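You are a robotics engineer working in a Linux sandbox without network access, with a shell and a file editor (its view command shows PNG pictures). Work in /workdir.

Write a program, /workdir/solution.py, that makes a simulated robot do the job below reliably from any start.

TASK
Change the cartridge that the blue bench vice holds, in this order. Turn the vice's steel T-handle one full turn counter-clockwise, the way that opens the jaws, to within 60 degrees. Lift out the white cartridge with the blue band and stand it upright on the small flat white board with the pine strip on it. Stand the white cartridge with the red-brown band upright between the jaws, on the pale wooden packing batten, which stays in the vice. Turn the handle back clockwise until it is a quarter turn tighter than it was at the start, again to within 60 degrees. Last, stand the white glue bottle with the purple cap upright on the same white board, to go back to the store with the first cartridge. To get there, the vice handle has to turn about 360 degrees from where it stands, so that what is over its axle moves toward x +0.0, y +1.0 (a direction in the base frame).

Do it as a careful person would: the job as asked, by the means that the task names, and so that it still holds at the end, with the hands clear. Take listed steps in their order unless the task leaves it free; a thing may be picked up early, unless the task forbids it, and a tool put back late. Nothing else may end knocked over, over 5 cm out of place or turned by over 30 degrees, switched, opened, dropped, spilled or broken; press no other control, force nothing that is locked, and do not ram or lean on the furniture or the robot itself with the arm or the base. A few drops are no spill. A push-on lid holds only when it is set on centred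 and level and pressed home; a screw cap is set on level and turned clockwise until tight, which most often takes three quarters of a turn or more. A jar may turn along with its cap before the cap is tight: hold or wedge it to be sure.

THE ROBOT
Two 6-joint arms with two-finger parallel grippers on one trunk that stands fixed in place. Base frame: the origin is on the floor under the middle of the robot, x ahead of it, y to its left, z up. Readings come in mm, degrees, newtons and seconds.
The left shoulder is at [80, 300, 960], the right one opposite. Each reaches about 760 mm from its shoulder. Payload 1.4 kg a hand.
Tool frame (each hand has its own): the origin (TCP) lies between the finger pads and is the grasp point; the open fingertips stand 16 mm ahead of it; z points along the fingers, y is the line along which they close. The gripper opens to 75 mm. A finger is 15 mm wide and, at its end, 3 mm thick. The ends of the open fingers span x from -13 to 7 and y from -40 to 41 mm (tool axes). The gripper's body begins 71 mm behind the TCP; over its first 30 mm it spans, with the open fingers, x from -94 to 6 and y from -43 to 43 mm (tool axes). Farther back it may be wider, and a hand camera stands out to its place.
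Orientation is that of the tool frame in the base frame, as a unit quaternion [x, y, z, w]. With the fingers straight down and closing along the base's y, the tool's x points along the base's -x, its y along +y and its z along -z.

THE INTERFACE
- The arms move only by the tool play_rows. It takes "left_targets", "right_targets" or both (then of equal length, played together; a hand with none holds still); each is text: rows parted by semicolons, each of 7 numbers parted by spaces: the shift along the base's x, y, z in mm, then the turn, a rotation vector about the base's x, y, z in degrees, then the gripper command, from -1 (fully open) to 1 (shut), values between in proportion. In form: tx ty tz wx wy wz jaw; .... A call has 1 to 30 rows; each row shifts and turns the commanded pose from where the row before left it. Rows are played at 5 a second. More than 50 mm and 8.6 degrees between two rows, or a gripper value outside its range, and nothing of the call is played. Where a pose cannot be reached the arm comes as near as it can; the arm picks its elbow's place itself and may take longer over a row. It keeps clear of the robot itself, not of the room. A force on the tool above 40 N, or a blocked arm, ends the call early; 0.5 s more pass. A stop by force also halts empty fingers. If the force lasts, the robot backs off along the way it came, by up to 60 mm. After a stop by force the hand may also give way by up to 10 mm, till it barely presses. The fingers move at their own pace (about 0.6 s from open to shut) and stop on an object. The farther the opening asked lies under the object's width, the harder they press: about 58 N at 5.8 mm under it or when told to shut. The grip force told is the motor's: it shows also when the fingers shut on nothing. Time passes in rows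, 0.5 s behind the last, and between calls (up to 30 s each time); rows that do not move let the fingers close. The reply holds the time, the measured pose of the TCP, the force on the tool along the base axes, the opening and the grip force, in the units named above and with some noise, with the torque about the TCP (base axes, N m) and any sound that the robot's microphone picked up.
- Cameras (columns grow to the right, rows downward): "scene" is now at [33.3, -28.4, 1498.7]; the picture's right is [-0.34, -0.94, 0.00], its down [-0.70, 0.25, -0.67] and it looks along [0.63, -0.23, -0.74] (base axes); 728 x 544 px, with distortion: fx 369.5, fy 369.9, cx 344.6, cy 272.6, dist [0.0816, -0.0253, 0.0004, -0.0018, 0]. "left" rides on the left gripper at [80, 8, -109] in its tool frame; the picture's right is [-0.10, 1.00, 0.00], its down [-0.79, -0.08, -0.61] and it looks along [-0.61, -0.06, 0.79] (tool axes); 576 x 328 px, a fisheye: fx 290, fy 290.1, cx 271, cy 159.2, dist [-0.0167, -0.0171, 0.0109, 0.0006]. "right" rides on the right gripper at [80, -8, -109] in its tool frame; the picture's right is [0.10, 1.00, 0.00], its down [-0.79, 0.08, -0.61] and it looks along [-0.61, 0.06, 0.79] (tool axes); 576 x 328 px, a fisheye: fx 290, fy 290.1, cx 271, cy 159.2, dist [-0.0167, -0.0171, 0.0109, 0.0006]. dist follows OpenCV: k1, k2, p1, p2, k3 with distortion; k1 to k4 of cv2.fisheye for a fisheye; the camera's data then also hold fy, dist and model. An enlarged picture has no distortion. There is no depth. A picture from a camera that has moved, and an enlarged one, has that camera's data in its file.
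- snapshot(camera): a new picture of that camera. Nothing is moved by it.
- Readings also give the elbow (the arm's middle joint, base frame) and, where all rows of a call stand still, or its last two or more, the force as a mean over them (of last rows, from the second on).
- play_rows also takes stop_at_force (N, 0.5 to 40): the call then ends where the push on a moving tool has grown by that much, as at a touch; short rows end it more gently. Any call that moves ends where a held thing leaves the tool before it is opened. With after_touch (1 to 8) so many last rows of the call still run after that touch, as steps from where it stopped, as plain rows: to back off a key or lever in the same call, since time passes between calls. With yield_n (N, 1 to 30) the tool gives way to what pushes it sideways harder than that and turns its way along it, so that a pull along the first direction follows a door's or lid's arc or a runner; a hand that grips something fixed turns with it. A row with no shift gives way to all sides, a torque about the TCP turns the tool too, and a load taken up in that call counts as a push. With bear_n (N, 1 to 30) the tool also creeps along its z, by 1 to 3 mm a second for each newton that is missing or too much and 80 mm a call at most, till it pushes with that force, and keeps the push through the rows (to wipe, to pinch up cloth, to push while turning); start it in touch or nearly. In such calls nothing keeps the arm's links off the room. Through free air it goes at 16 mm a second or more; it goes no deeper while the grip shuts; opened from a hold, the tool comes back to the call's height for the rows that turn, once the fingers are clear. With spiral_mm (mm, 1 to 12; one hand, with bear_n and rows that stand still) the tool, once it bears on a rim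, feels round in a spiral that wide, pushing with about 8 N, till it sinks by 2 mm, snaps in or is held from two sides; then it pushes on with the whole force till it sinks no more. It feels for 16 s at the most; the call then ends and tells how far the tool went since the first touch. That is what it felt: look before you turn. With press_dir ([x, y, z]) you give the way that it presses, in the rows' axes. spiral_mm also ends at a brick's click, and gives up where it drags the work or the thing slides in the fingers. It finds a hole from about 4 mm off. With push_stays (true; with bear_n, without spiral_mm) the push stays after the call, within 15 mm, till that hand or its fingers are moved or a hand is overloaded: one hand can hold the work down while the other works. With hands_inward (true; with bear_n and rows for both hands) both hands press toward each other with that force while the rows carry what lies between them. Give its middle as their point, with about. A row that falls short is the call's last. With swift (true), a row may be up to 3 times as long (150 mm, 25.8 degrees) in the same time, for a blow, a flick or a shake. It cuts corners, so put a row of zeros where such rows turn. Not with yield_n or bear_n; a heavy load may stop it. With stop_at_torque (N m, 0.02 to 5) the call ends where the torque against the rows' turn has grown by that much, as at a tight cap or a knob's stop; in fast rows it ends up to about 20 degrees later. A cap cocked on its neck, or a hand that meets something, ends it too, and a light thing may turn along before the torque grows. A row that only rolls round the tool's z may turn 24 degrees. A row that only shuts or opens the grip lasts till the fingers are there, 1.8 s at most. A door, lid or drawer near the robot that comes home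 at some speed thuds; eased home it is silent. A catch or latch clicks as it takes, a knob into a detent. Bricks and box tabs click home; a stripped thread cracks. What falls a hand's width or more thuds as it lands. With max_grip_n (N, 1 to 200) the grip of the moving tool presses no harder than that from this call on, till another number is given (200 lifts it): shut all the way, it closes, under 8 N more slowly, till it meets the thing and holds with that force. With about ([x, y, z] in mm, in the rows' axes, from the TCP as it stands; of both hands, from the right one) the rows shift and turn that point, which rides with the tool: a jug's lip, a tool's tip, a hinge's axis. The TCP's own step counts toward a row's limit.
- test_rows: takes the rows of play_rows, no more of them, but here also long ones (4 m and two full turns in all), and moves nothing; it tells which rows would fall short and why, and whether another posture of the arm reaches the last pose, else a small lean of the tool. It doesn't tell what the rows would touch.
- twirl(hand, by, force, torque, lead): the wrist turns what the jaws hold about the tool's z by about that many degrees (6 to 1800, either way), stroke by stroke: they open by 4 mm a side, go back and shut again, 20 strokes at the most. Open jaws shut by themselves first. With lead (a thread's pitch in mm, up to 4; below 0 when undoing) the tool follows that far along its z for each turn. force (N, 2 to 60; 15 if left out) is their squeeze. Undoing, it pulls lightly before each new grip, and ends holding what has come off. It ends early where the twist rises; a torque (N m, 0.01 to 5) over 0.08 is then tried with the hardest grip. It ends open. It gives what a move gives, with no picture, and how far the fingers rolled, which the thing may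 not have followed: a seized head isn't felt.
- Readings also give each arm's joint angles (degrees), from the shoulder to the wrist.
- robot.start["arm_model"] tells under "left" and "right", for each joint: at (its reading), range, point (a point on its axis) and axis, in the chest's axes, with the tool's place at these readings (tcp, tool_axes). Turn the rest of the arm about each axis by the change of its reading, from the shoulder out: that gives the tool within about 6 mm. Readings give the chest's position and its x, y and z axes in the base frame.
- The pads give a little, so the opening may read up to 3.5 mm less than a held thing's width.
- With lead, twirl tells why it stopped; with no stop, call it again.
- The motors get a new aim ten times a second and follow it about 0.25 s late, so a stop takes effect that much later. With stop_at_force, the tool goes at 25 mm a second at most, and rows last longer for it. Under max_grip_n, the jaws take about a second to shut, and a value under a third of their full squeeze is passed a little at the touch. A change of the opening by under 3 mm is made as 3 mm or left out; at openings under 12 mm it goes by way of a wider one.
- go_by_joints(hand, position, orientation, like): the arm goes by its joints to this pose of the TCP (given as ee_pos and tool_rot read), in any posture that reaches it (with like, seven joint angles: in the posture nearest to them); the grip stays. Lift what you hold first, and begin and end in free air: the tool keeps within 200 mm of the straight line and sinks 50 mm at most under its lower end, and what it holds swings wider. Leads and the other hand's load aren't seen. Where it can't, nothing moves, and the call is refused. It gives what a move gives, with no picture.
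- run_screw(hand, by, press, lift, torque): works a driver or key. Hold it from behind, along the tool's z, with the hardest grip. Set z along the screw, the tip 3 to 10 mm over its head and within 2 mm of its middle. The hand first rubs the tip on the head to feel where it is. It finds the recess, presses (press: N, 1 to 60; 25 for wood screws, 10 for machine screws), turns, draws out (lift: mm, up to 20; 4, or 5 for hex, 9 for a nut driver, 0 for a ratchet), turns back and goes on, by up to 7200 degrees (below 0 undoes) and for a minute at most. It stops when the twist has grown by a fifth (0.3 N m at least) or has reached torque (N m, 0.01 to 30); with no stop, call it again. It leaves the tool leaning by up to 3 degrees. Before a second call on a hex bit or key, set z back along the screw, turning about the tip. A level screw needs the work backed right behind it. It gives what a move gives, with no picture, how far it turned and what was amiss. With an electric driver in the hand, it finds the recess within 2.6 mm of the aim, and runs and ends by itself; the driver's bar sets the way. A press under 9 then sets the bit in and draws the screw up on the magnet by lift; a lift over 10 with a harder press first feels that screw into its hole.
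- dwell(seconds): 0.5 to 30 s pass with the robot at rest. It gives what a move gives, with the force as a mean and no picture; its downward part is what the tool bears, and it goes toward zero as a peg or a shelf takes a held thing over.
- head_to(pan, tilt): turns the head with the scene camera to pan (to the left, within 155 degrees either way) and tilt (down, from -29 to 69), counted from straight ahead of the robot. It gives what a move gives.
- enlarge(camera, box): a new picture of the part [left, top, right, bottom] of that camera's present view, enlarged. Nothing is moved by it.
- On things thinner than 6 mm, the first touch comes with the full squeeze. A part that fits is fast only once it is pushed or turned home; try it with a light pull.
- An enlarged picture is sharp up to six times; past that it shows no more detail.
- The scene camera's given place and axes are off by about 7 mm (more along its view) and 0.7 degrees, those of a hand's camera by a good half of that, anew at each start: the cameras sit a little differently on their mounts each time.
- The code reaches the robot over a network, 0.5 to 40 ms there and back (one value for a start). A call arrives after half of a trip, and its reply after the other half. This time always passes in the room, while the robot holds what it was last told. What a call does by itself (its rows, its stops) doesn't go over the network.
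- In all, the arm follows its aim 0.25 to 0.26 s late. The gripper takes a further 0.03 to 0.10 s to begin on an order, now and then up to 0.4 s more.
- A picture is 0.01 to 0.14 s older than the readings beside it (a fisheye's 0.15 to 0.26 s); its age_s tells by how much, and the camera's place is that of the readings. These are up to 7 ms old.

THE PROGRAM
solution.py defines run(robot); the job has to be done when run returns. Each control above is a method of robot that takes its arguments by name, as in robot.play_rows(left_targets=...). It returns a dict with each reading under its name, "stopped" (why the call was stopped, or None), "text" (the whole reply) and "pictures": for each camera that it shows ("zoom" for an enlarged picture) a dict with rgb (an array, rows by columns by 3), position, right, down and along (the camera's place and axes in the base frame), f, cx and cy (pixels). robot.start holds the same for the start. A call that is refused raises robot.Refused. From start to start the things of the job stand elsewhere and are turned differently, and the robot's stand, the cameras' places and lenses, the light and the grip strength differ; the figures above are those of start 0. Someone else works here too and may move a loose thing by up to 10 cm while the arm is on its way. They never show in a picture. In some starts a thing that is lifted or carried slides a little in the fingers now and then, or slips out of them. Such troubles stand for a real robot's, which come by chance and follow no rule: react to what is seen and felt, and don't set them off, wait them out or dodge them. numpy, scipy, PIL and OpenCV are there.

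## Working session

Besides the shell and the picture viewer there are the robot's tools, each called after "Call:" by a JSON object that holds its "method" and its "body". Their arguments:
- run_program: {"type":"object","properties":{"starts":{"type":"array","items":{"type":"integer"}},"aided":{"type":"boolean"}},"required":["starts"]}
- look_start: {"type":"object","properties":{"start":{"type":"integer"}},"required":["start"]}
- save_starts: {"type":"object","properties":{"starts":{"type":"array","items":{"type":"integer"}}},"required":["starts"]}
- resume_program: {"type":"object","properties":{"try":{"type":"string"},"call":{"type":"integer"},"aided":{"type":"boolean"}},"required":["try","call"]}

Start 0 reads:
time_s: 0.0
left_ee_pos: [398.9, 299.9, 885.6]
left_tool_rot: [0.004, 1.0, 0.004, 0.004]
left_ft_force: [0.3, -0.4, -0.5]
left_ft_torque: [-0.02, -0.02, 0.0]
left_gripper_width: 75.0
left_grasp_force: 0.0
left_joint angles: [0.2, 26.7, 0.0, 93.1, 59.8, 90.3, -0.3]
left_elbow: [197.9, 299.0, 1196.0]
right_ee_pos: [398.3, -300.4, 884.3]
right_tool_rot: [-0.001, 1.0, 0.004, 0.003]
right_ft_force: [0.0, 1.1, 0.9]
right_ft_torque: [-0.01, -0.01, 0.05]
right_gripper_width: 75.0
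right_grasp_force: 0.1
right_joint angles: [-0.2, 26.8, 0.0, 93.2, 59.7, 89.6, -0.3]
right_elbow: [199.1, -300.0, 1195.9]
chest position: [-0.1, -0.2, 959.9]
chest axes: [[1.0, 0.0, 0.0], [0.0, 1.0, 0.0], [0.0, 0.0, 1.0]]
head pan, tilt: [-19.7, 48.1]
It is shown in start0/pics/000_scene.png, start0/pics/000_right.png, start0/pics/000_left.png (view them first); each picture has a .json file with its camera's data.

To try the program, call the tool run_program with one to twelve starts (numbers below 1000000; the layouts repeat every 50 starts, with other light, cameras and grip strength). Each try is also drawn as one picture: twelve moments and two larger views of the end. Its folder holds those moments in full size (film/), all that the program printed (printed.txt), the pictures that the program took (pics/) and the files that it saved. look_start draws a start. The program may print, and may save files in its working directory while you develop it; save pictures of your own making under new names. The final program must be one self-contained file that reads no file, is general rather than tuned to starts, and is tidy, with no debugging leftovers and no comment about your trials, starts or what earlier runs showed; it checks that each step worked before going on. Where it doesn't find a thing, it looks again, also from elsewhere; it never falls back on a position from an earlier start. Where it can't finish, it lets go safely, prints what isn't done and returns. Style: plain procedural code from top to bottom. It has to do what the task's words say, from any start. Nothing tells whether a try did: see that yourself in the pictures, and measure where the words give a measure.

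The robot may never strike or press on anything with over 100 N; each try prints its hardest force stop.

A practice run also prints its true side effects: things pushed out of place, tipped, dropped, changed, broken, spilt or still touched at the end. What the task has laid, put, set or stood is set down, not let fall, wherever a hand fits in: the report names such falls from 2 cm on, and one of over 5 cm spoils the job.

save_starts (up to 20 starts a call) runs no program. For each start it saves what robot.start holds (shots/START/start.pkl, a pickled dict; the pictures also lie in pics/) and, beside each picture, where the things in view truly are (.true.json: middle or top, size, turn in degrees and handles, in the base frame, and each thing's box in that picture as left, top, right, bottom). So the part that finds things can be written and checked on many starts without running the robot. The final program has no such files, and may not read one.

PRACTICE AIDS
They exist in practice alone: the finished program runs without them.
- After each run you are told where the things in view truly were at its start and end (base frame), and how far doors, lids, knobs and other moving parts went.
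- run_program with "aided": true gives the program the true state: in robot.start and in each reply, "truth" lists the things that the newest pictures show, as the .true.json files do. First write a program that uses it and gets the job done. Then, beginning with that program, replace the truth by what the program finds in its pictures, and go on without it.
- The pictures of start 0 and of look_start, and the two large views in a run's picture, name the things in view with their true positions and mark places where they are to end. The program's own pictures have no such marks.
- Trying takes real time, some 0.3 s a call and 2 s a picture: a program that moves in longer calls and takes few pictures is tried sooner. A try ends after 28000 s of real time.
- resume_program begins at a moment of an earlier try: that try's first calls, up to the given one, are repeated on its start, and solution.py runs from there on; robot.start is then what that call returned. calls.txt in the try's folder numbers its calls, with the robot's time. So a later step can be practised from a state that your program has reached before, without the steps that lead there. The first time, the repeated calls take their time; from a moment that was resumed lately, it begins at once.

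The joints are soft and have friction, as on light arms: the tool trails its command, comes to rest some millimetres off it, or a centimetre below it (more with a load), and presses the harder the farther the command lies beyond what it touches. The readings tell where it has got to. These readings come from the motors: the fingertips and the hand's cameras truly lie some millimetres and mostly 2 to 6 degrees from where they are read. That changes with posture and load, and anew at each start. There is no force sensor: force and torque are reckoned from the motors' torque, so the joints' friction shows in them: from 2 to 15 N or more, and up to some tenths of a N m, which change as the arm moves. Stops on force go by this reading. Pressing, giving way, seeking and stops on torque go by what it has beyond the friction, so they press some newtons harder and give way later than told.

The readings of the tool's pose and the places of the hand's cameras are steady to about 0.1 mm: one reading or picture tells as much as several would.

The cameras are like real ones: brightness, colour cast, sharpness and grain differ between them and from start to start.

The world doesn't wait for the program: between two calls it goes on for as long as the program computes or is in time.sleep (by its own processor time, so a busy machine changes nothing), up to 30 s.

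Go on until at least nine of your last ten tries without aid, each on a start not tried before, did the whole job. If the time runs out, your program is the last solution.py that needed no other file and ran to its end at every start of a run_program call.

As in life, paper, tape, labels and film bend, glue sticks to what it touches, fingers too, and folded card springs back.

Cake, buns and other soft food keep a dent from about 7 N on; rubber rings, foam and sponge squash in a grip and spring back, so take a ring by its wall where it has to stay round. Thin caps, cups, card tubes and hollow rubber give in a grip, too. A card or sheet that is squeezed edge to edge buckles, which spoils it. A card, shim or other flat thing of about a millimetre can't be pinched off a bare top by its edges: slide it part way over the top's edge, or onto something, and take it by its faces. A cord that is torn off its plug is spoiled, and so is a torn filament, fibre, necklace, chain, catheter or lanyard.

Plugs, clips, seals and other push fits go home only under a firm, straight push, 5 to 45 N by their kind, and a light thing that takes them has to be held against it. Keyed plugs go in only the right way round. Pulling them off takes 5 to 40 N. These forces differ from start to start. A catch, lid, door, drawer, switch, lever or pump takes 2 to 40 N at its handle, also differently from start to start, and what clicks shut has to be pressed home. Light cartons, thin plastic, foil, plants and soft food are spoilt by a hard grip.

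```bash
cd /workdir; ls -laR . | head -50; for f in start0/pics/*.json; do echo $f; cat $f; echo; done; nproc; free -g; python3 -c "import cv2, scipy, numpy; print(cv2.__version__, scipy.__version__, numpy.__version__)"
```

```text
.:
total 16
drwxr-xr-x  4 agent agent 4096 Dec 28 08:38 .
drwxr-xr-x 22 root  root  4096 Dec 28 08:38 ..
drwxr-xr-x  2 agent agent 4096 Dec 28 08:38 pics
drwxr-xr-x  3 agent agent 4096 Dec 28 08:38 start0

./pics:
total 8
drwxr-xr-x 2 agent agent 4096 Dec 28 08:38 .
drwxr-xr-x 4 agent agent 4096 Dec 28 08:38 ..

./start0:
total 12
drwxr-xr-x 3 agent agent 4096 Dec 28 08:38 .
drwxr-xr-x 4 agent agent 4096 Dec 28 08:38 ..
drwxr-xr-x 2 agent agent 4096 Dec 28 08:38 pics

./start0/pics:
total 1108
drwxr-xr-x 2 agent agent   4096 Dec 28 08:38 .
drwxr-xr-x 3 agent agent   4096 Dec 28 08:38 ..
-rw-r--r-- 1 agent agent    273 Jan  1  1970 000_left.json
-rw-r--r-- 1 agent agent 267041 Jan  1  1970 000_left.png
-rw-r--r-- 1 agent agent    272 Jan  1  1970 000_right.json
-rw-r--r-- 1 agent agent 268245 Jan  1  1970 000_right.png
-rw-r--r-- 1 agent agent    275 Jan  1  1970 000_scene.json
-rw-r--r-- 1 agent agent 571768 Jan  1  1970 000_scene.png
start0/pics/000_left.json
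{"position": [318.1, 307.5, 994.1], "right": [0.1067, 0.9943, 0.0069], "down": [0.7807, -0.0881, 0.6186], "along": [0.6157, -0.0606, -0.7857], "f": 290.0, "cx": 271.0, "cy": 159.2, "fy": 290.1, "dist": [-0.0167, -0.0171, 0.0109, 0.0006], "model": "fisheye", "age_s": 0.246}
start0/pics/000_right.json
{"position": [318.1, -309.4, 993.5], "right": [-0.0992, 0.995, 0.0065], "down": [0.7837, 0.0741, 0.6168], "along": [0.6132, 0.0662, -0.7871], "f": 290.0, "cx": 271.0, "cy": 159.2, "fy": 290.1, "dist": [-0.0167, -0.0171, 0.0109, 0.0006], "model": "fisheye", "age_s": 0.187}
start0/pics/000_scene.json
{"position": [33.3, -28.4, 1498.7], "right": [-0.3371, -0.9415, 0.0], "down": [-0.7002, 0.2507, -0.6685], "along": [0.6293, -0.2254, -0.7437], "f": 369.5, "cx": 344.6, "cy": 272.6, "fy": 369.9, "dist": [0.0816, -0.0253, 0.0004, -0.0018, 0], "model": "radial", "age_s": 0.048}
2
               total        used        free      shared  buff/cache   available
Mem:               3           0           3           0           0           3
Swap:              0           0           0
4.12.0 1.16.1 2.3.5
```

View /workdir/start0/pics/000_scene.png

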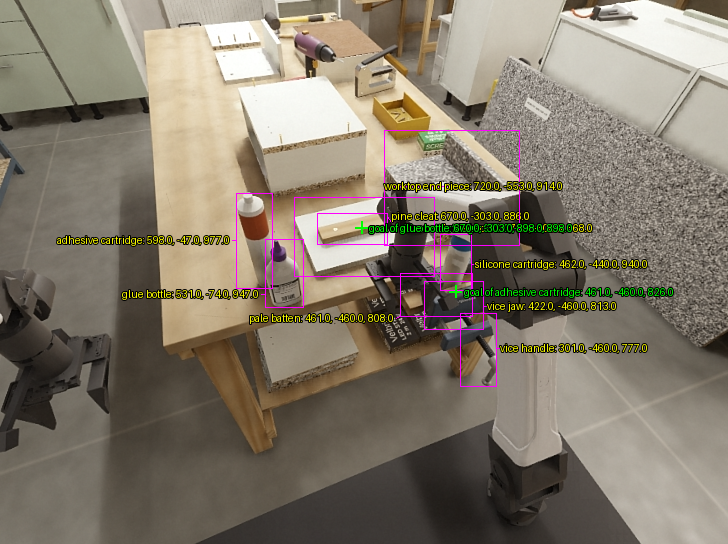

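View /workdir/start0/pics/000_right.png

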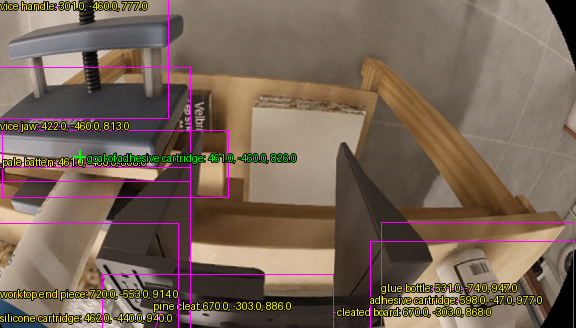

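View /workdir/start0/pics/000_left.png

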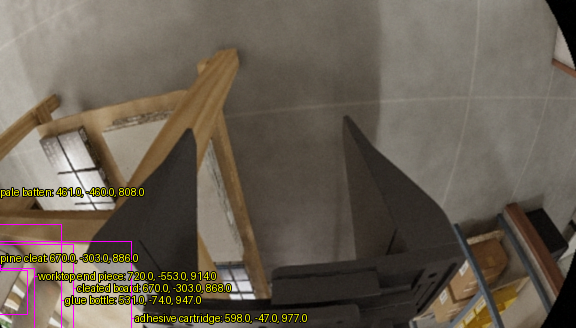

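Call:
{"method": "save_starts", "body": {"starts": [0,1,2,3,4,5,6,7,8,9,10,11,12,13,14,15,16,17,18,19]}}

```text
shots/0: start.pkl, pics/000_scene.true.json, pics/000_right.true.json, pics/000_left.true.json
shots/1: start.pkl, pics/000_scene.true.json, pics/000_right.true.json, pics/000_left.true.json
shots/2: start.pkl, pics/000_scene.true.json, pics/000_right.true.json, pics/000_left.true.json
shots/3: start.pkl, pics/000_scene.true.json, pics/000_right.true.json, pics/000_left.true.json
shots/4: start.pkl, pics/000_scene.true.json, pics/000_right.true.json, pics/000_left.true.json
shots/5: start.pkl, pics/000_scene.true.json, pics/000_right.true.json, pics/000_left.true.json
shots/6: start.pkl, pics/000_scene.true.json, pics/000_right.true.json, pics/000_left.true.json
shots/7: start.pkl, pics/000_scene.true.json, pics/000_right.true.json, pics/000_left.true.json
shots/8: start.pkl, pics/000_scene.true.json, pics/000_right.true.json, pics/000_left.true.json
shots/9: start.pkl, pics/000_scene.true.json, pics/000_right.true.json, pics/000_left.true.json
shots/10: start.pkl, pics/000_scene.true.json, pics/000_right.true.json, pics/000_left.true.json
shots/11: start.pkl, pics/000_scene.true.json, pics/000_right.true.json, pics/000_left.true.json
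shots/12: start.pkl, pics/000_scene.true.json, pics/000_right.true.json, pics/000_left.true.json
shots/13: start.pkl, pics/000_scene.true.json, pics/000_right.true.json, pics/000_left.true.json
shots/14: start.pkl, pics/000_scene.true.json, pics/000_right.true.json, pics/000_left.true.json
shots/15: start.pkl, pics/000_scene.true.json, pics/000_right.true.json, pics/000_left.true.json
shots/16: start.pkl, pics/000_scene.true.json, pics/000_right.true.json, pics/000_left.true.json
shots/17: start.pkl, pics/000_scene.true.json, pics/000_right.true.json, pics/000_left.true.json
shots/18: start.pkl, pics/000_scene.true.json, pics/000_right.true.json, pics/000_left.true.json
shots/19: start.pkl, pics/000_scene.true.json, pics/000_right.true.json, pics/000_left.true.json
```

Call:
{"method": "look_start", "body": {"start": 1}}

```text
time_s: 0.0
left_ee_pos: [398.5, 300.4, 884.5]
left_tool_rot: [0.001, 1.0, -0.005, 0.003]
left_ft_force: [-0.9, -0.1, 0.1]
left_ft_torque: [-0.03, -0.04, 0.01]
left_gripper_width: 75.1
left_grasp_force: 0.1
left_joint angles: [-0.3, 26.8, 0.0, 93.3, 59.6, 89.5, -0.3]
left_elbow: [198.9, 300.9, 1196.0]
right_ee_pos: [394.1, -297.6, 884.4]
right_tool_rot: [-0.005, 1.0, 0.003, -0.006]
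right_ft_force: [-0.5, 0.2, 0.8]
right_ft_torque: [0.01, 0.0, 0.03]
right_gripper_width: 75.1
right_grasp_force: 0.0
right_joint angles: [0.3, 26.8, 0.0, 93.4, 60.5, 89.6, -0.4]
right_elbow: [199.0, -299.0, 1195.9]
chest position: [-0.1, -0.0, 959.9]
chest axes: [[1.0, 0.0, 0.0], [0.0, 1.0, 0.0], [0.0, 0.0, 1.0]]
head pan, tilt: [-34.7, 45.6]
pictures: runs/002_start1/pics/000_scene.png, runs/002_start1/pics/000_right.png, runs/002_start1/pics/000_left.png
```

Call:
{"method": "save_starts", "body": {"starts": [20,21,22,23,24,25,26,27,28,29]}}

```text
shots/20: start.pkl, pics/000_scene.true.json, pics/000_right.true.json, pics/000_left.true.json
shots/21: start.pkl, pics/000_scene.true.json, pics/000_right.true.json, pics/000_left.true.json
shots/22: start.pkl, pics/000_scene.true.json, pics/000_right.true.json, pics/000_left.true.json
shots/23: start.pkl, pics/000_scene.true.json, pics/000_right.true.json, pics/000_left.true.json
shots/24: start.pkl, pics/000_scene.true.json, pics/000_right.true.json, pics/000_left.true.json
shots/25: start.pkl, pics/000_scene.true.json, pics/000_right.true.json, pics/000_left.true.json
shots/26: start.pkl, pics/000_scene.true.json, pics/000_right.true.json, pics/000_left.true.json
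shots/27: start.pkl, pics/000_scene.true.json, pics/000_right.true.json, pics/000_left.true.json
shots/28: start.pkl, pics/000_scene.true.json, pics/000_right.true.json, pics/000_left.true.json
shots/29: start.pkl, pics/000_scene.true.json, pics/000_right.true.json, pics/000_left.true.json
```

```bash
cd /workdir; ls shots/0 shots/0/pics; cat shots/0/pics/000_scene.true.json; echo; python3 -c "
import pickle
d=pickle.load(open('shots/0/start.pkl','rb'))
for k,v in d.items():
    if k=='pictures':
        for c,p in v.items(): print(c,{a:(b if a!='rgb' else b.shape) for a,b in p.items()})
    else: print(k,':',v)
"
```

```text
shots/0:
pics
start.pkl

shots/0/pics:
000_left.json
000_left.png
000_left.true.json
000_right.json
000_right.png
000_right.true.json
000_scene.json
000_scene.png
000_scene.true.json
{"time_s": 0.0, "things": [{"name": "vice handle", "centre": [301.0, -460.0, 777.0], "handles": [[275.0, -460.0, 825.0]], "moves": "turns", "axis": [1.0, 0.0, 0.0], "pivot": [308.0, -460.0, 777.0], "now": 720.0, "shut_open": [0.0, 4900.0], "box": [460, 313, 496, 386]}, {"name": "silicone cartridge", "centre": [462.0, -440.0, 940.0], "size": [46.0, 46.0, 235.0], "yaw": 0.0, "tilt": 0, "foot_top_z": [823.0, 1058.0], "box": [440, 234, 471, 290]}, {"name": "cleated board", "centre": [670.0, -303.0, 868.0], "size": [300.0, 200.0, 17.0], "yaw": 90.0, "tilt": 0, "foot_top_z": [860.0, 877.0], "box": [294, 197, 434, 276]}, {"name": "adhesive cartridge", "centre": [598.0, -47.0, 977.0], "size": [46.0, 46.0, 235.0], "yaw": 90.0, "tilt": 0, "foot_top_z": [860.0, 1095.0], "box": [236, 193, 272, 288]}, {"name": "pale batten", "centre": [461.0, -460.0, 808.0], "size": [45.0, 260.0, 30.0], "yaw": 0.0, "tilt": 0, "foot_top_z": [793.0, 823.0], "box": [400, 273, 472, 316]}, {"name": "glue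 bottle", "centre": [531.0, -74.0, 947.0], "size": [66.0, 42.0, 175.0], "yaw": 90.0, "tilt": 0, "foot_top_z": [860.0, 1035.0], "box": [265, 239, 303, 307]}, {"name": "vice jaw", "centre": [422.0, -460.0, 813.0], "moves": "slides", "axis": [1.0, 0.0, 0.0], "now": 6.0, "shut_open": [-2.0, 55.0], "box": [424, 281, 483, 329]}, {"name": "pine cleat", "centre": [670.0, -303.0, 886.0], "size": [220.0, 44.0, 18.0], "yaw": 90.0, "tilt": 0, "foot_top_z": [877.0, 895.0], "box": [317, 213, 387, 244]}, {"name": "worktop end piece", "centre": [720.0, -553.0, 914.0], "size": [300.0, 200.0, 108.0], "yaw": 0.0, "tilt": 0, "foot_top_z": [860.0, 968.0], "box": [384, 130, 519, 245]}]}
stopped : None
text : time_s: 0.0
left_ee_pos: [398.9, 299.9, 885.6]
left_tool_rot: [0.004, 1.0, 0.004, 0.004]
left_ft_force: [0.3, -0.4, -0.5]
left_ft_torque: [-0.02, -0.02, 0.0]
left_gripper_width: 75.0
left_grasp_force: 0.0
left_joint angles: [0.2, 26.7, 0.0, 93.1, 59.8, 90.3, -0.3]
left_elbow: [197.9, 299.0, 1196.0]
right_ee_pos: [398.3, -300.4, 884.3]
right_tool_rot: [-0.001, 1.0, 0.004, 0.003]
right_ft_force: [0.0, 1.1, 0.9]
right_ft_torque: [-0.01, -0.01, 0.05]
right_gripper_width: 75.0
right_grasp_force: 0.1
right_joint angles: [-0.2, 26.8, 0.0, 93.2, 59.7, 89.6, -0.3]
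right_elbow: [199.1, -300.0, 1195.9]
chest position: [-0.1, -0.2, 959.9]
chest axes: [[1.0, 0.0, 0.0], [0.0, 1.0, 0.0], [0.0, 0.0, 1.0]]
head pan, tilt: [-19.7, 48.1]
time_s : 0.0
left_ee_pos : [398.9, 299.9, 885.6]
left_tool_rot : [0.004, 1.0, 0.004, 0.004]
left_ft_force : [0.3, -0.4, -0.5]
left_ft_torque : [-0.02, -0.02, 0.0]
left_gripper_width : 75.0
left_grasp_force : 0.0
left_joint angles : [0.2, 26.7, 0.0, 93.1, 59.8, 90.3, -0.3]
left_elbow : [197.9, 299.0, 1196.0]
right_ee_pos : [398.3, -300.4, 884.3]
right_tool_rot : [-0.001, 1.0, 0.004, 0.003]
right_ft_force : [0.0, 1.1, 0.9]
right_ft_torque : [-0.01, -0.01, 0.05]
right_gripper_width : 75.0
right_grasp_force : 0.1
right_joint angles : [-0.2, 26.8, 0.0, 93.2, 59.7, 89.6, -0.3]
right_elbow : [199.1, -300.0, 1195.9]
chest position : [-0.1, -0.2, 959.9]
chest axes : [[1.0, 0.0, 0.0], [0.0, 1.0, 0.0], [0.0, 0.0, 1.0]]
head pan, tilt : [-19.7, 48.1]
scene {'position': array([  33.3,  -28.4, 1498.7]), 'right': array([-0.3371, -0.9415,  0.    ]), 'down': array([-0.7002,  0.2507, -0.6685]), 'along': array([ 0.6293, -0.2254, -0.7437]), 'f': 369.5, 'cx': 344.6, 'cy': 272.6, 'fy': 369.9, 'dist': array([ 0.0816, -0.0253,  0.0004, -0.0018,  0.    ]), 'model': 'radial', 'age_s': 0.048, 'rgb': (544, 728, 3)}
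right {'position': array([ 318.1, -309.4,  993.5]), 'right': array([-0.0992,  0.995 ,  0.0065]), 'down': array([0.7837, 0.0741, 0.6168]), 'along': array([ 0.6132,  0.0662, -0.7871]), 'f': 290.0, 'cx': 271.0, 'cy': 159.2, 'fy': 290.1, 'dist': array([-0.0167, -0.0171,  0.0109,  0.0006]), 'model': 'fisheye', 'age_s': 0.187, 'rgb': (328, 576, 3)}
left {'position': array([318.1, 307.5, 994.1]), 'right': array([0.1067, 0.9943, 0.0069]), 'down': array([ 0.7807, -0.0881,  0.6186]), 'along': array([ 0.6157, -0.0606, -0.7857]), 'f': 290.0, 'cx': 271.0, 'cy': 159.2, 'fy': 290.1, 'dist': array([-0.0167, -0.0171,  0.0109,  0.0006]), 'model': 'fisheye', 'age_s': 0.246, 'rgb': (328, 576, 3)}
arm_model : {'left': {'at': [0.22, 26.65, 0.0, 93.12, 59.76, 90.35, -0.29], 'range': [[-148.0, 173.0], [-88.0, 118.0], [0.0, 0.0], [2.0, 175.0], [-88.0, 88.0], [2.0, 178.0], [-118.0, 118.0]], 'point': [[60.0, 300.0, -40.9], [80.0, 299.9, 0.0], [80.0, 299.9, 0.0], [198.4, 299.4, 235.9], [440.9, 298.5, 166.4], [481.0, 298.4, 92.7], [441.8, 298.7, 57.1]], 'axis': [[0.0, 0.0, -1.0], [0.0039, 1.0, 0.0], [0.0, 0.0, 0.0], [0.0039, 1.0, 0.0], [0.0039, 1.0, 0.0], [1.0, -0.0039, 0.0081], [-0.0081, -0.0061, 1.0]], 'slides': [False, False, False, False, False, False, False], 'tcp': [398.8, 299.9, -74.3], 'tool_axes': [[-0.9999, 0.0089, -0.008], [0.0089, 0.9999, 0.0061], [0.0081, 0.0061, -1.0]]}, 'right': {'at': [-0.2, 26.81, 0.0, 93.25, 59.68, 89.61, -0.3], 'range': [[-148.0, 173.0], [-88.0, 118.0], [0.0, 0.0], [2.0, 175.0], [-88.0, 88.0], [2.0, 178.0], [-118.0, 118.0]], 'point': [[60.0, -300.0, -40.9], [80.0, -300.0, 0.0], [80.0, -300.0, 0.0], [199.1, -300.5, 235.6], [441.2, -301.3, 164.8], [481.0, -301.4, 91.0], [441.7, -301.1, 55.5]], 'axis': [[0.0, 0.0, 1.0], [0.0034, 1.0, 0.0], [0.0, 0.0, 0.0], [0.0034, 1.0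, 0.0], [0.0034, 1.0, 0.0], [-1.0, 0.0034, -0.0046], [0.0046, 0.0068, -1.0]], 'slides': [False, False, False, False, False, False, False], 'tcp': [398.3, -300.3, -75.7], 'tool_axes': [[-1.0, -0.0019, -0.0047], [-0.0019, 1.0, 0.0068], [0.0046, 0.0068, -1.0]]}}
```

View /workdir/runs/002_start1/pics/000_scene.png

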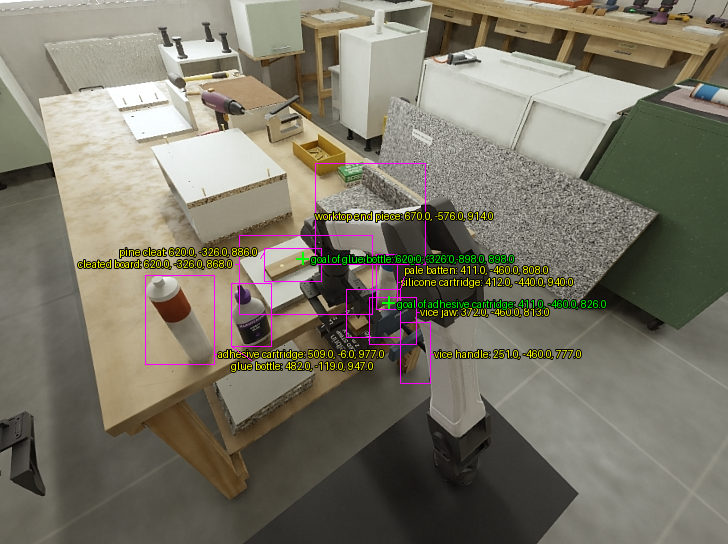

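```bash
cd /workdir; python3 -c "
import json,pickle
for s in range(30):
    T={}
    for c in ['scene','right','left']:
        for t in json.load(open(f'shots/{s}/pics/000_{c}.true.json'))['things']: T[t['name']]=t
    d=pickle.load(open(f'shots/{s}/start.pkl','rb'))
    def g(n):
        if n not in T: return n[:4]+' -'
        t=T[n]; return n[:4]+str([int(x) for x in t['centre']])+str(int(t.get('yaw',0)))
    h=T.get('vice handle',{})
    print(s,d['head pan, tilt'],h.get('pivot'),h.get('handles'),h.get('axis'),h.get('now'),T.get('vice jaw',{}).get('now'),*[g(n) for n in ['silicone cartridge','pale batten','cleated board','pine cleat','adhesive cartridge','glue bottle','worktop end piece']], [k for k in T if k not in ['silicone cartridge','pale batten','cleated board','pine cleat','adhesive cartridge','glue bottle','worktop end piece','vice handle','vice jaw']])
"
```

```text
0 [-19.7, 48.1] [308.0, -460.0, 777.0] [[275.0, -460.0, 825.0]] [1.0, 0.0, 0.0] 720.0 6.0 sili[462, -440, 940]0 pale[461, -460, 808]0 clea[670, -303, 868]90 pine[670, -303, 886]90 adhe[598, -47, 977]90 glue[531, -74, 947]90 work[720, -553, 914]0 []
1 [-34.7, 45.6] [258.0, -460.0, 777.0] [[225.0, -460.0, 825.0]] [1.0, 0.0, 0.0] 720.0 6.0 sili[412, -440, 940]0 pale[411, -460, 808]0 clea[620, -326, 868]90 pine[620, -326, 886]90 adhe[509, -6, 977]132 glue[482, -119, 947]-88 work[670, -576, 914]0 []
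2 [14.8, 57.0] [578.0, -214.0, 777.0] [[555.0, -237.0, 825.0]] [0.71, 0.71, 0.0] 720.0 6.0 sili[672, -91, 940]45 pale[687, -105, 808]45 clea[720, 157, 868]135 pine[720, 157, 886]135 adhe[395, 293, 977]66 glue[539, 284, 947]-101 work - []
3 [9.7, 47.9] [543.0, -178.0, 777.0] [[520.0, -202.0, 825.0]] [0.71, 0.71, 0.0] 720.0 6.0 sili[637, -55, 940]45 pale[652, -70, 808]45 clea[716, 161, 868]135 pine[716, 161, 886]135 adhe[405, 303, 977]91 glue[539, 293, 947]-157 work - ['front right carcass screw']
4 [1.2, 50.0] [508.0, -143.0, 777.0] [[484.0, -166.0, 825.0]] [0.71, 0.71, 0.0] 720.0 6.0 sili[602, -20, 940]45 pale[616, -35, 808]45 clea[682, 195, 868]135 pine[682, 195, 886]135 adhe[460, 214, 977]-19 glue[502, 298, 947]-105 work - []
5 [-22.5, 48.0] [308.0, -460.0, 777.0] [[275.0, -460.0, 825.0]] [1.0, 0.0, 0.0] 720.0 6.0 sili[462, -440, 940]0 pale[461, -460, 808]0 clea[670, -322, 868]90 pine[670, -322, 886]90 adhe[558, 7, 977]-33 glue[654, -93, 947]60 work[720, -572, 914]0 []
6 [2.2, 50.5] [358.0, -210.0, 777.0] [[325.0, -210.0, 825.0]] [1.0, 0.0, 0.0] 720.0 6.0 sili[512, -190, 940]0 pale[511, -210, 808]0 clea[720, -31, 868]90 pine[720, -31, 886]90 adhe[602, 250, 977]64 glue[576, 125, 947]85 work[770, -281, 914]0 []
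7 [-36.1, 52.9] [208.0, -560.0, 777.0] [[175.0, -560.0, 825.0]] [1.0, 0.0, 0.0] 720.0 6.0 sili[362, -540, 940]0 pale[361, -560, 808]0 clea[546, -500, 868]90 pine[546, -500, 886]90 adhe[459, -221, 977]38 glue[550, -286, 947]107 work[596, -750, 914]0 []
8 [-36.2, 45.7] [258.0, -510.0, 777.0] [[225.0, -510.0, 825.0]] [1.0, 0.0, 0.0] 720.0 6.0 sili[412, -490, 940]0 pale[411, -510, 808]0 clea[574, -450, 868]90 pine[574, -450, 886]90 adhe[532, -76, 977]73 glue[554, -167, 947]-90 work[624, -700, 914]0 []
9 [-26.1, 44.0] [258.0, -510.0, 777.0] [[225.0, -510.0, 825.0]] [1.0, 0.0, 0.0] 720.0 6.0 sili[412, -490, 940]0 pale[411, -510, 808]0 clea[620, -332, 868]90 pine - adhe[492, -56, 977]-176 glue[485, -133, 947]147 work - []
10 [-26.2, 55.2] [308.0, -510.0, 777.0] [[275.0, -510.0, 825.0]] [1.0, 0.0, 0.0] 720.0 6.0 sili[462, -490, 940]0 pale[461, -510, 808]0 clea[670, -330, 868]90 pine - adhe[527, -56, 977]115 glue[626, -41, 947]1 work - []
11 [1.3, 45.3] [508.0, -143.0, 777.0] [[484.0, -166.0, 825.0]] [0.71, 0.71, 0.0] 720.0 6.0 sili[602, -20, 940]45 pale[616, -35, 808]45 clea[694, 129, 868]135 pine[694, 129, 886]135 adhe[383, 311, 977]159 glue[478, 221, 947]178 work - []
12 [-25.8, 51.9] [308.0, -510.0, 777.0] [[275.0, -510.0, 825.0]] [1.0, 0.0, 0.0] 720.0 6.0 sili[462, -490, 940]0 pale[461, -510, 808]0 clea[670, -345, 868]90 pine - adhe[530, -55, 977]96 glue[643, -135, 947]-12 work - []
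13 [5.4, 52.2] [578.0, -143.0, 777.0] [[555.0, -166.0, 825.0]] [0.71, 0.71, 0.0] 720.0 6.0 sili[672, -20, 940]45 pale[687, -35, 808]45 clea[733, 215, 868]135 pine[733, 215, 886]135 adhe[479, 327, 977]36 glue[561, 407, 947]-145 work - []
14 [-27.0, 57.9] [208.0, -510.0, 777.0] [[175.0, -510.0, 825.0]] [1.0, 0.0, 0.0] 720.0 6.0 sili[362, -490, 940]0 pale[361, -510, 808]0 clea[570, -405, 868]90 pine - adhe[487, -120, 977]-96 glue[471, -196, 947]145 work[620, -655, 914]0 []
15 [-3.0, 41.6] [578.0, -214.0, 777.0] [[555.0, -237.0, 825.0]] [0.71, 0.71, 0.0] 720.0 6.0 sili[672, -91, 940]45 pale[687, -105, 808]45 clea[764, 57, 868]135 pine - adhe[464, 256, 977]124 glue[592, 244, 947]46 work - ['front right carcass screw']
16 [9.3, 42.4] [578.0, -143.0, 777.0] [[555.0, -166.0, 825.0]] [0.71, 0.71, 0.0] 720.0 6.0 sili[672, -20, 940]45 pale[687, -35, 808]45 clea[718, 229, 868]135 pine[718, 229, 886]135 adhe[478, 338, 977]-22 glue[530, 425, 947]114 work - []
17 [1.1, 58.1] [358.0, -210.0, 777.0] [[325.0, -210.0, 825.0]] [1.0, 0.0, 0.0] 720.0 6.0 sili[512, -190, 940]0 pale[511, -210, 808]0 clea[720, -135, 868]90 pine[720, -135, 886]90 adhe[603, 209, 977]-66 glue[707, 123, 947]-1 work[770, -385, 914]0 []
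18 [-18.3, 50.8] [308.0, -460.0, 777.0] [[275.0, -460.0, 825.0]] [1.0, 0.0, 0.0] 720.0 6.0 sili[462, -440, 940]0 pale[461, -460, 808]0 clea[670, -325, 868]90 pine[670, -325, 886]90 adhe[565, -37, 977]-4 glue[703, -107, 947]-133 work[720, -575, 914]0 []
19 [10.4, 48.9] [578.0, -143.0, 777.0] [[555.0, -166.0, 825.0]] [0.71, 0.71, 0.0] 720.0 6.0 sili[672, -20, 940]45 pale[687, -35, 808]45 clea[765, 129, 868]135 pine - adhe[491, 334, 977]-126 glue[533, 201, 947]124 work - []
20 [-35.0, 51.8] [208.0, -510.0, 777.0] [[175.0, -510.0, 825.0]] [1.0, 0.0, 0.0] 720.0 6.0 sili[362, -490, 940]0 pale[361, -510, 808]0 clea[570, -401, 868]90 pine[570, -401, 886]90 adhe[485, -54, 977]12 glue[599, -141, 947]99 work[620, -651, 914]0 []
21 [1.0, 40.6] [578.0, -214.0, 777.0] [[555.0, -237.0, 825.0]] [0.71, 0.71, 0.0] 720.0 6.0 sili[672, -91, 940]45 pale[687, -105, 808]45 clea[774, 103, 868]135 pine - adhe[418, 310, 977]146 glue[520, 171, 947]-99 work - []
22 [-40.9, 46.9] [208.0, -510.0, 777.0] [[175.0, -510.0, 825.0]] [1.0, 0.0, 0.0] 720.0 6.0 sili[362, -490, 940]0 pale[361, -510, 808]0 clea[570, -412, 868]90 pine[570, -412, 886]90 adhe[481, -159, 977]180 glue[428, -270, 947]99 work[620, -662, 914]0 []
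23 [0.6, 43.1] [578.0, -214.0, 777.0] [[555.0, -237.0, 825.0]] [0.71, 0.71, 0.0] 720.0 6.0 sili[672, -91, 940]45 pale[687, -105, 808]45 clea[761, 54, 868]135 pine[761, 54, 886]135 adhe[452, 243, 977]-63 glue[517, 183, 947]19 work - ['front right carcass screw', 'back right carcass screw']
24 [-41.1, 41.7] [208.0, -510.0, 777.0] [[175.0, -510.0, 825.0]] [1.0, 0.0, 0.0] 720.0 6.0 sili[362, -490, 940]0 pale[361, -510, 808]0 clea[570, -386, 868]90 pine[570, -386, 886]90 adhe[478, -58, 977]-5 glue[467, -150, 947]-177 work[620, -636, 914]0 []
25 [-1.6, 46.4] [543.0, -178.0, 777.0] [[520.0, -202.0, 825.0]] [0.71, 0.71, 0.0] 720.0 6.0 sili[637, -55, 940]45 pale[652, -70, 808]45 clea[700, 177, 868]135 pine[700, 177, 886]135 adhe[402, 279, 977]107 glue[515, 159, 947]-53 work - ['front right carcass screw']
26 [-33.9, 51.3] [308.0, -510.0, 777.0] [[275.0, -510.0, 825.0]] [1.0, 0.0, 0.0] 720.0 6.0 sili[462, -490, 940]0 pale[461, -510, 808]0 clea[670, -366, 868]90 pine - adhe[551, -55, 977]-25 glue[551, -134, 947]83 work - []
27 [-7.1, 60.7] [358.0, -210.0, 777.0] [[325.0, -210.0, 825.0]] [1.0, 0.0, 0.0] 720.0 6.0 sili[512, -190, 940]0 pale[511, -210, 808]0 clea[720, -27, 868]90 pine[720, -27, 886]90 adhe[607, 264, 977]173 glue[689, 246, 947]-14 work[770, -277, 914]0 []
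28 [-27.9, 45.7] [258.0, -510.0, 777.0] [[225.0, -510.0, 825.0]] [1.0, 0.0, 0.0] 720.0 6.0 sili[412, -490, 940]0 pale[411, -510, 808]0 clea[620, -327, 868]90 pine - adhe[543, -51, 977]75 glue[573, -123, 947]11 work - []
29 [-23.3, 60.3] [258.0, -510.0, 777.0] [[225.0, -510.0, 825.0]] [1.0, 0.0, 0.0] 720.0 6.0 sili[412, -490, 940]0 pale[411, -510, 808]0 clea[579, -450, 868]90 pine[579, -450, 886]90 adhe[504, -30, 977]60 glue[487, -226, 947]-83 work - []
```

```bash
cd /workdir; mkdir -p v; python3 -c "
from PIL import Image
for k in range(2):
    W=Image.new('RGB',(728*3,544*2))
    for i in range(6):
        W.paste(Image.open(f'shots/{k*6+i}/pics/000_scene.png'),((i%3)*728,(i//3)*544))
    W.save(f'v/m{k}.png')
"
```

```text
(no output)
```

View /workdir/v/m0.png

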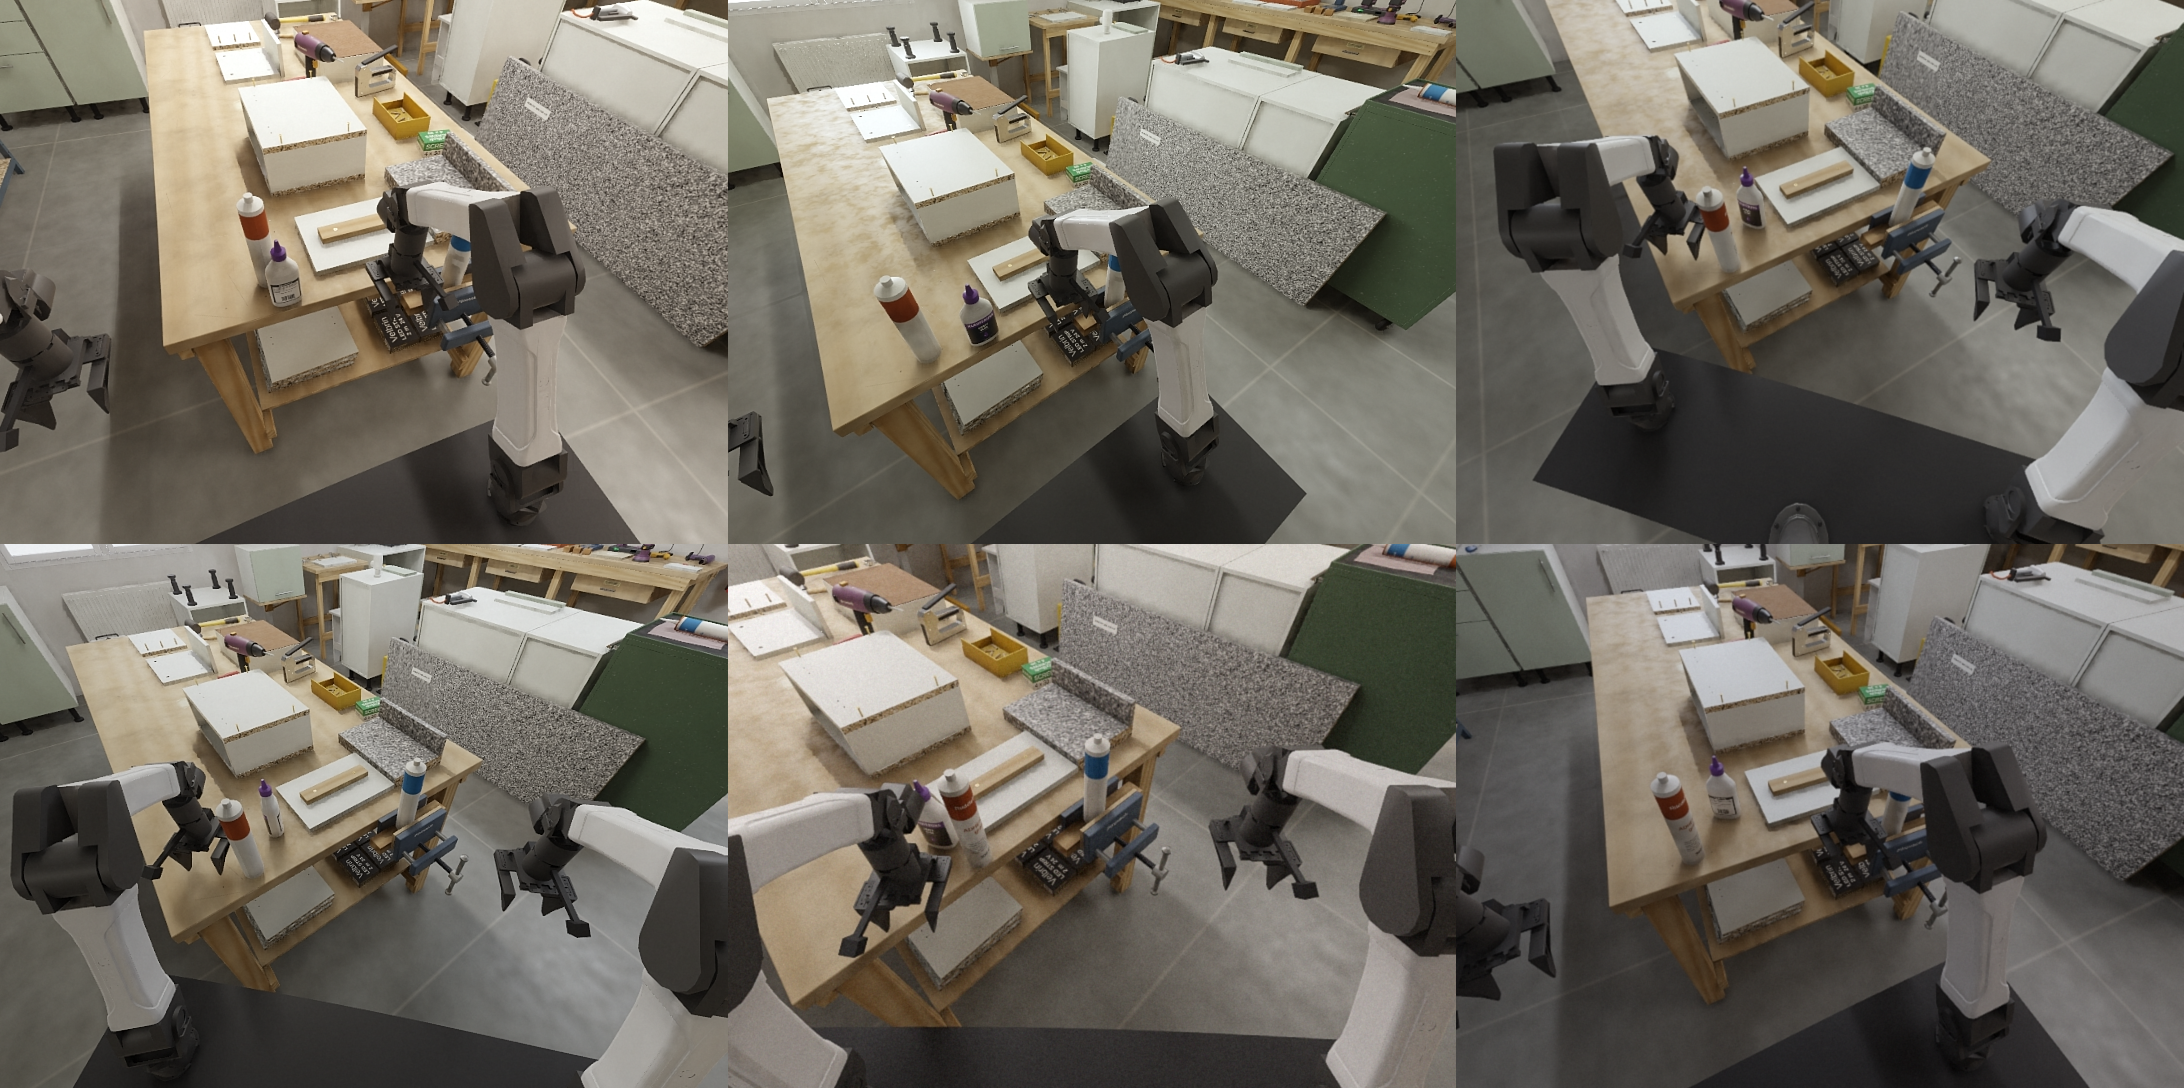

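```bash
cd /workdir; python3 -c "
import json,pickle
for s in range(30):
    d=pickle.load(open(f'shots/{s}/start.pkl','rb'))
    p=d['pictures']['scene'];q=d['pictures']['right']
    print(s,d['left_ee_pos'],d['right_ee_pos'],d['left_tool_rot'],d['right_tool_rot'],p['position'],p['f'],q['f'],q['cx'],q['cy'])
"
cat > solution.py <<'E'
import pickle
def run(robot):
    r=robot.snapshot(camera='scene')
    print(r['text'])
    z=robot.enlarge(camera='scene',box=[390,130,540,330]); print({k:v for k,v in z['pictures']['zoom'].items() if k!='rgb'})
    z=robot.enlarge(camera='scene',box=[380,270,500,370])
    z=robot.enlarge(camera='scene',box=[200,200,380,360])
    print(dir(robot))
    print(robot.start.keys())
E
```

```text
0 [398.9, 299.9, 885.6] [398.3, -300.4, 884.3] [0.004, 1.0, 0.004, 0.004] [-0.001, 1.0, 0.004, 0.003] [  33.3  -28.4 1498.7] 369.5 290.0 271.0 159.2
1 [398.5, 300.4, 884.5] [394.1, -297.6, 884.4] [0.001, 1.0, -0.005, 0.003] [-0.005, 1.0, 0.003, -0.006] [  25.1  -49.2 1502.3] 327.9 290.0 271.0 159.2
2 [379.1, 410.0, 885.9] [398.5, -302.3, 884.3] [0.0, 1.0, -0.002, 0.005] [0.0, 1.0, -0.003, 0.003] [  25.9   19.  1486.2] 312.7 290.0 271.0 159.2
3 [378.9, 409.7, 885.6] [395.4, -302.8, 884.3] [0.001, 1.0, -0.001, 0.005] [0.0, 1.0, -0.004, -0.004] [  37.2   14.3 1499. ] 307.6 290.0 271.0 159.2
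4 [306.7, 298.7, 884.7] [397.5, -297.4, 884.3] [0.003, 1.0, -0.004, 0.002] [-0.004, 1.0, 0.004, 0.002] [  36.2    1.8 1495.9] 375.3 290.0 271.0 159.2
5 [397.5, 299.8, 885.0] [394.3, -300.7, 884.2] [0.005, 1.0, 0.003, 0.002] [0.0, 1.0, 0.003, -0.006] [  31.9  -32.2 1498.8] 349.1 290.0 271.0 159.2
6 [397.0, 303.0, 885.6] [397.2, -299.8, 884.4] [0.0, 1.0, 0.003, 0.0] [-0.005, 1.0, -0.003, 0.0] [  35.7    3.1 1495.2] 299.7 290.0 271.0 159.2
7 [397.2, 302.1, 885.6] [190.9, -626.9, 888.9] [0.001, 1.0, 0.004, 0.0] [-0.003, 1.0, -0.008, 0.006] [  17.9  -46.6 1491.8] 311.8 290.0 271.0 159.2
8 [395.0, 298.0, 886.7] [189.5, -628.3, 889.8] [0.003, 1.0, -0.004, -0.004] [0.003, 1.0, -0.011, 0.003] [  23.7  -51.1 1502.2] 345.0 290.0 271.0 159.2
9 [396.7, 302.4, 885.7] [188.8, -622.3, 887.0] [0.0, 1.0, 0.004, -0.001] [0.0, 1.0, -0.001, 0.002] [  33.   -38.8 1504.9] 282.2 290.0 271.0 159.2
10 [397.6, 299.9, 885.4] [188.4, -628.2, 889.8] [0.004, 1.0, 0.003, 0.001] [0.001, 1.0, -0.011, 0.0] [  22.8  -33.8 1488.6] 350.1 290.0 271.0 159.2
11 [379.2, 408.7, 887.0] [398.2, -297.4, 884.5] [0.005, 1.0, 0.003, 0.003] [-0.005, 1.0, 0.003, 0.003] [  40.8    2.1 1502.7] 291.7 290.0 271.0 159.2
12 [398.9, 299.9, 885.1] [188.7, -627.7, 889.3] [0.004, 1.0, 0.002, 0.004] [0.001, 1.0, -0.01, 0.001] [  26.3  -34.8 1493.1] 366.3 290.0 271.0 159.2
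13 [307.1, 302.6, 885.3] [397.7, -300.3, 884.5] [0.0, 1.0, 0.004, 0.003] [0.0, 1.0, 0.003, 0.003] [  33.5    7.5 1492.7] 311.6 290.0 271.0 159.2
14 [396.4, 299.9, 886.0] [191.5, -627.0, 889.7] [0.004, 1.0, 0.003, -0.001] [0.003, 1.0, -0.009, 0.009] [  19.4  -33.3 1485.2] 294.9 290.0 271.0 159.2
15 [380.7, 408.8, 885.9] [397.4, -299.6, 884.8] [0.005, 1.0, 0.002, 0.005] [-0.002, 1.0, 0.004, 0.001] [  43.9   -4.7 1508.5] 305.8 290.0 271.0 159.2
16 [306.3, 299.9, 885.0] [397.2, -303.0, 884.6] [0.005, 1.0, 0.003, 0.002] [-0.001, 1.0, -0.003, 0.001] [  42.3   14.5 1507.3] 316.2 290.0 271.0 159.2
17 [395.8, 299.9, 890.7] [398.4, -300.9, 884.6] [0.005, 1.0, 0.004, -0.003] [0.0, 1.0, 0.004, 0.003] [  27.1    1.5 1484.8] 341.4 290.0 271.0 159.2
18 [397.1, 297.8, 885.5] [397.4, -298.3, 884.6] [0.004, 1.0, -0.003, 0.001] [-0.005, 1.0, 0.001, 0.002] [  31.3  -25.6 1494.7] 338.7 290.0 271.0 159.2
19 [305.9, 297.8, 885.1] [399.1, -298.9, 884.6] [0.004, 1.0, -0.003, 0.001] [-0.003, 1.0, 0.003, 0.004] [  36.    15.1 1497.6] 360.1 290.0 271.0 159.2
20 [396.4, 300.4, 886.5] [188.4, -626.0, 890.2] [0.001, 1.0, -0.003, -0.001] [0.001, 1.0, -0.009, 0.001] [  19.8  -46.1 1493.3] 335.1 290.0 271.0 159.2
21 [379.0, 408.4, 886.5] [397.5, -300.6, 884.5] [-0.004, 1.0, -0.005, 0.005] [0.0, 1.0, 0.003, 0.001] [  44.9    1.6 1510.1] 332.7 290.0 271.0 159.2
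22 [396.9, 299.9, 884.7] [188.1, -623.4, 889.8] [0.004, 1.0, 0.003, 0.0] [-0.003, 1.0, -0.009, 0.001] [  20.6  -57.7 1497.4] 327.4 290.0 271.0 159.2
23 [497.4, 299.2, 887.2] [398.2, -296.8, 884.6] [0.005, 1.0, 0.004, 0.004] [-0.005, 1.0, 0.004, 0.003] [4.2700e+01 9.0000e-01 1.5061e+03] 372.3 290.0 271.0 159.2
24 [394.1, 301.2, 891.4] [188.6, -627.0, 890.6] [0.001, 1.0, -0.001, -0.007] [0.002, 1.0, -0.009, 0.001] [  21.7  -59.  1508.3] 313.5 290.0 271.0 159.2
25 [378.0, 408.5, 885.3] [398.2, -300.5, 884.5] [0.004, 1.0, 0.004, 0.0] [0.001, 1.0, 0.003, 0.002] [  39.8   -2.3 1501.2] 325.6 290.0 271.0 159.2
26 [397.5, 297.7, 896.4] [188.2, -626.6, 889.7] [0.004, 1.0, -0.004, 0.003] [0.002, 1.0, -0.008, 0.0] [  21.1  -45.1 1494. ] 309.6 290.0 271.0 159.2
27 [395.4, 299.5, 886.6] [397.9, -299.4, 884.2] [0.005, 1.0, 0.003, -0.003] [-0.004, 1.0, -0.004, 0.002] [  23.3   -8.7 1481.7] 284.8 290.0 271.0 159.2
28 [399.3, 298.3, 884.2] [191.2, -627.5, 889.0] [0.003, 1.0, -0.004, 0.004] [0.003, 1.0, -0.009, 0.008] [  30.4  -40.5 1502.3] 317.0 290.0 271.0 159.2
29 [397.5, 302.4, 885.5] [306.4, -299.7, 884.4] [0.0, 1.0, 0.003, 0.001] [-0.005, 1.0, -0.002, 0.002] [  18.7  -27.8 1482.1] 283.2 290.0 271.0 159.2
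```

Call:
{"method": "run_program", "body": {"starts": [4], "aided": true}}

```text
start 4: the program ran to its end; ended at 0 s after 4 calls; force stops 0; side effects: none; picture: runs/004_start4/film.png
truly, at the start (base frame, mm): vice handle middle [503.0, -148.0, 777.0], turned to 720.0 degrees (shut 0.0, open 4900.0); silicone cartridge middle [602.0, -20.0, 940.0], turned 45.0 degrees; cleated board middle [682.0, 195.0, 868.0], turned 135.0 degrees; adhesive cartridge middle [460.0, 214.0, 977.0], turned -19.0 degrees; pale batten middle [616.0, -35.0, 808.0], turned 45.0 degrees; glue bottle middle [502.0, 298.0, 947.0], turned -105.0 degrees; vice jaw middle [588.0, -62.0, 813.0], slid to 6.0 (shut -2.0, open 55.0); pine cleat middle [682.0, 195.0, 886.0], turned 135.0 degrees
truly, at the end (base frame, mm): vice handle middle [503.0, -148.0, 777.0], turned to 720.0 degrees (shut 0.0, open 4900.0); silicone cartridge middle [602.0, -20.0, 940.0], turned 45.0 degrees; cleated board middle [682.0, 195.0, 868.0], turned 135.0 degrees; adhesive cartridge middle [460.0, 214.0, 977.0], turned -19.0 degrees; pale batten middle [616.0, -35.0, 808.0], turned 45.0 degrees; glue bottle middle [502.0, 298.0, 947.0], turned -105.0 degrees; vice jaw middle [588.0, -62.0, 813.0], slid to 6.0 (shut -2.0, open 55.0); left cleat screw middle [632.0, 245.0, 884.0], slid to 26.0 (shut -1.0, open 27.0); pine cleat middle [682.0, 195.0, 886.0], turned 135.0 degrees
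truly, parts that move: vice handle turns from 0 (shut) to 4900 (open) degrees: 720 at the start, 720 to 720 on the way, 720 at the end; vice jaw slides from -2 (shut) to 55 (open) mm: 6 at the start, 6 to 6 on the way, 6 at the end; left cleat screw slides from -1 (shut) to 27 (open) mm: 26 at the start, 26 to 26 on the way, 26 at the end
taken
{'position': array([  36.2,    1.8, 1495.9]), 'right': array([ 0.0212, -0.9998,  0.    ]), 'down': array([-0.7653, -0.0162, -0.6434]), 'along': array([ 0.6433,  0.0136, -0.7655]), 'f': 1028.5, 'cx': 39.2, 'cy': 386.0, 'age_s': 0.04}
['Refused', '__class__', '__delattr__', '__dict__', '__dir__', '__doc__', '__eq__', '__firstlineno__', '__format__', '__ge__', '__getattr__', '__getattribute__', '__getstate__', '__gt__', '__hash__', '__init__', '__init_subclass__', '__le__', '__lt__', '__module__', '__ne__', '__new__', '__reduce__', '__reduce_ex__', '__repr__', '__setattr__', '__sizeof__', '__static_attributes__', '__str__', '__subclasshook__', '__weakref__', '_answer', '_n', 'start']
dict_keys(['stopped', 'text', 'time_s', 'left_ee_pos', 'left_tool_rot', 'left_ft_force', 'left_ft_torque', 'left_gripper_width', 'left_grasp_force', 'left_joint angles', 'left_elbow', 'right_ee_pos', 'right_tool_rot', 'right_ft_force', 'right_ft_torque', 'right_gripper_width', 'right_grasp_force', 'right_joint angles', 'right_elbow', 'chest position', 'chest axes', 'head pan, tilt', 'truth', 'pictures', 'arm_model'])
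```

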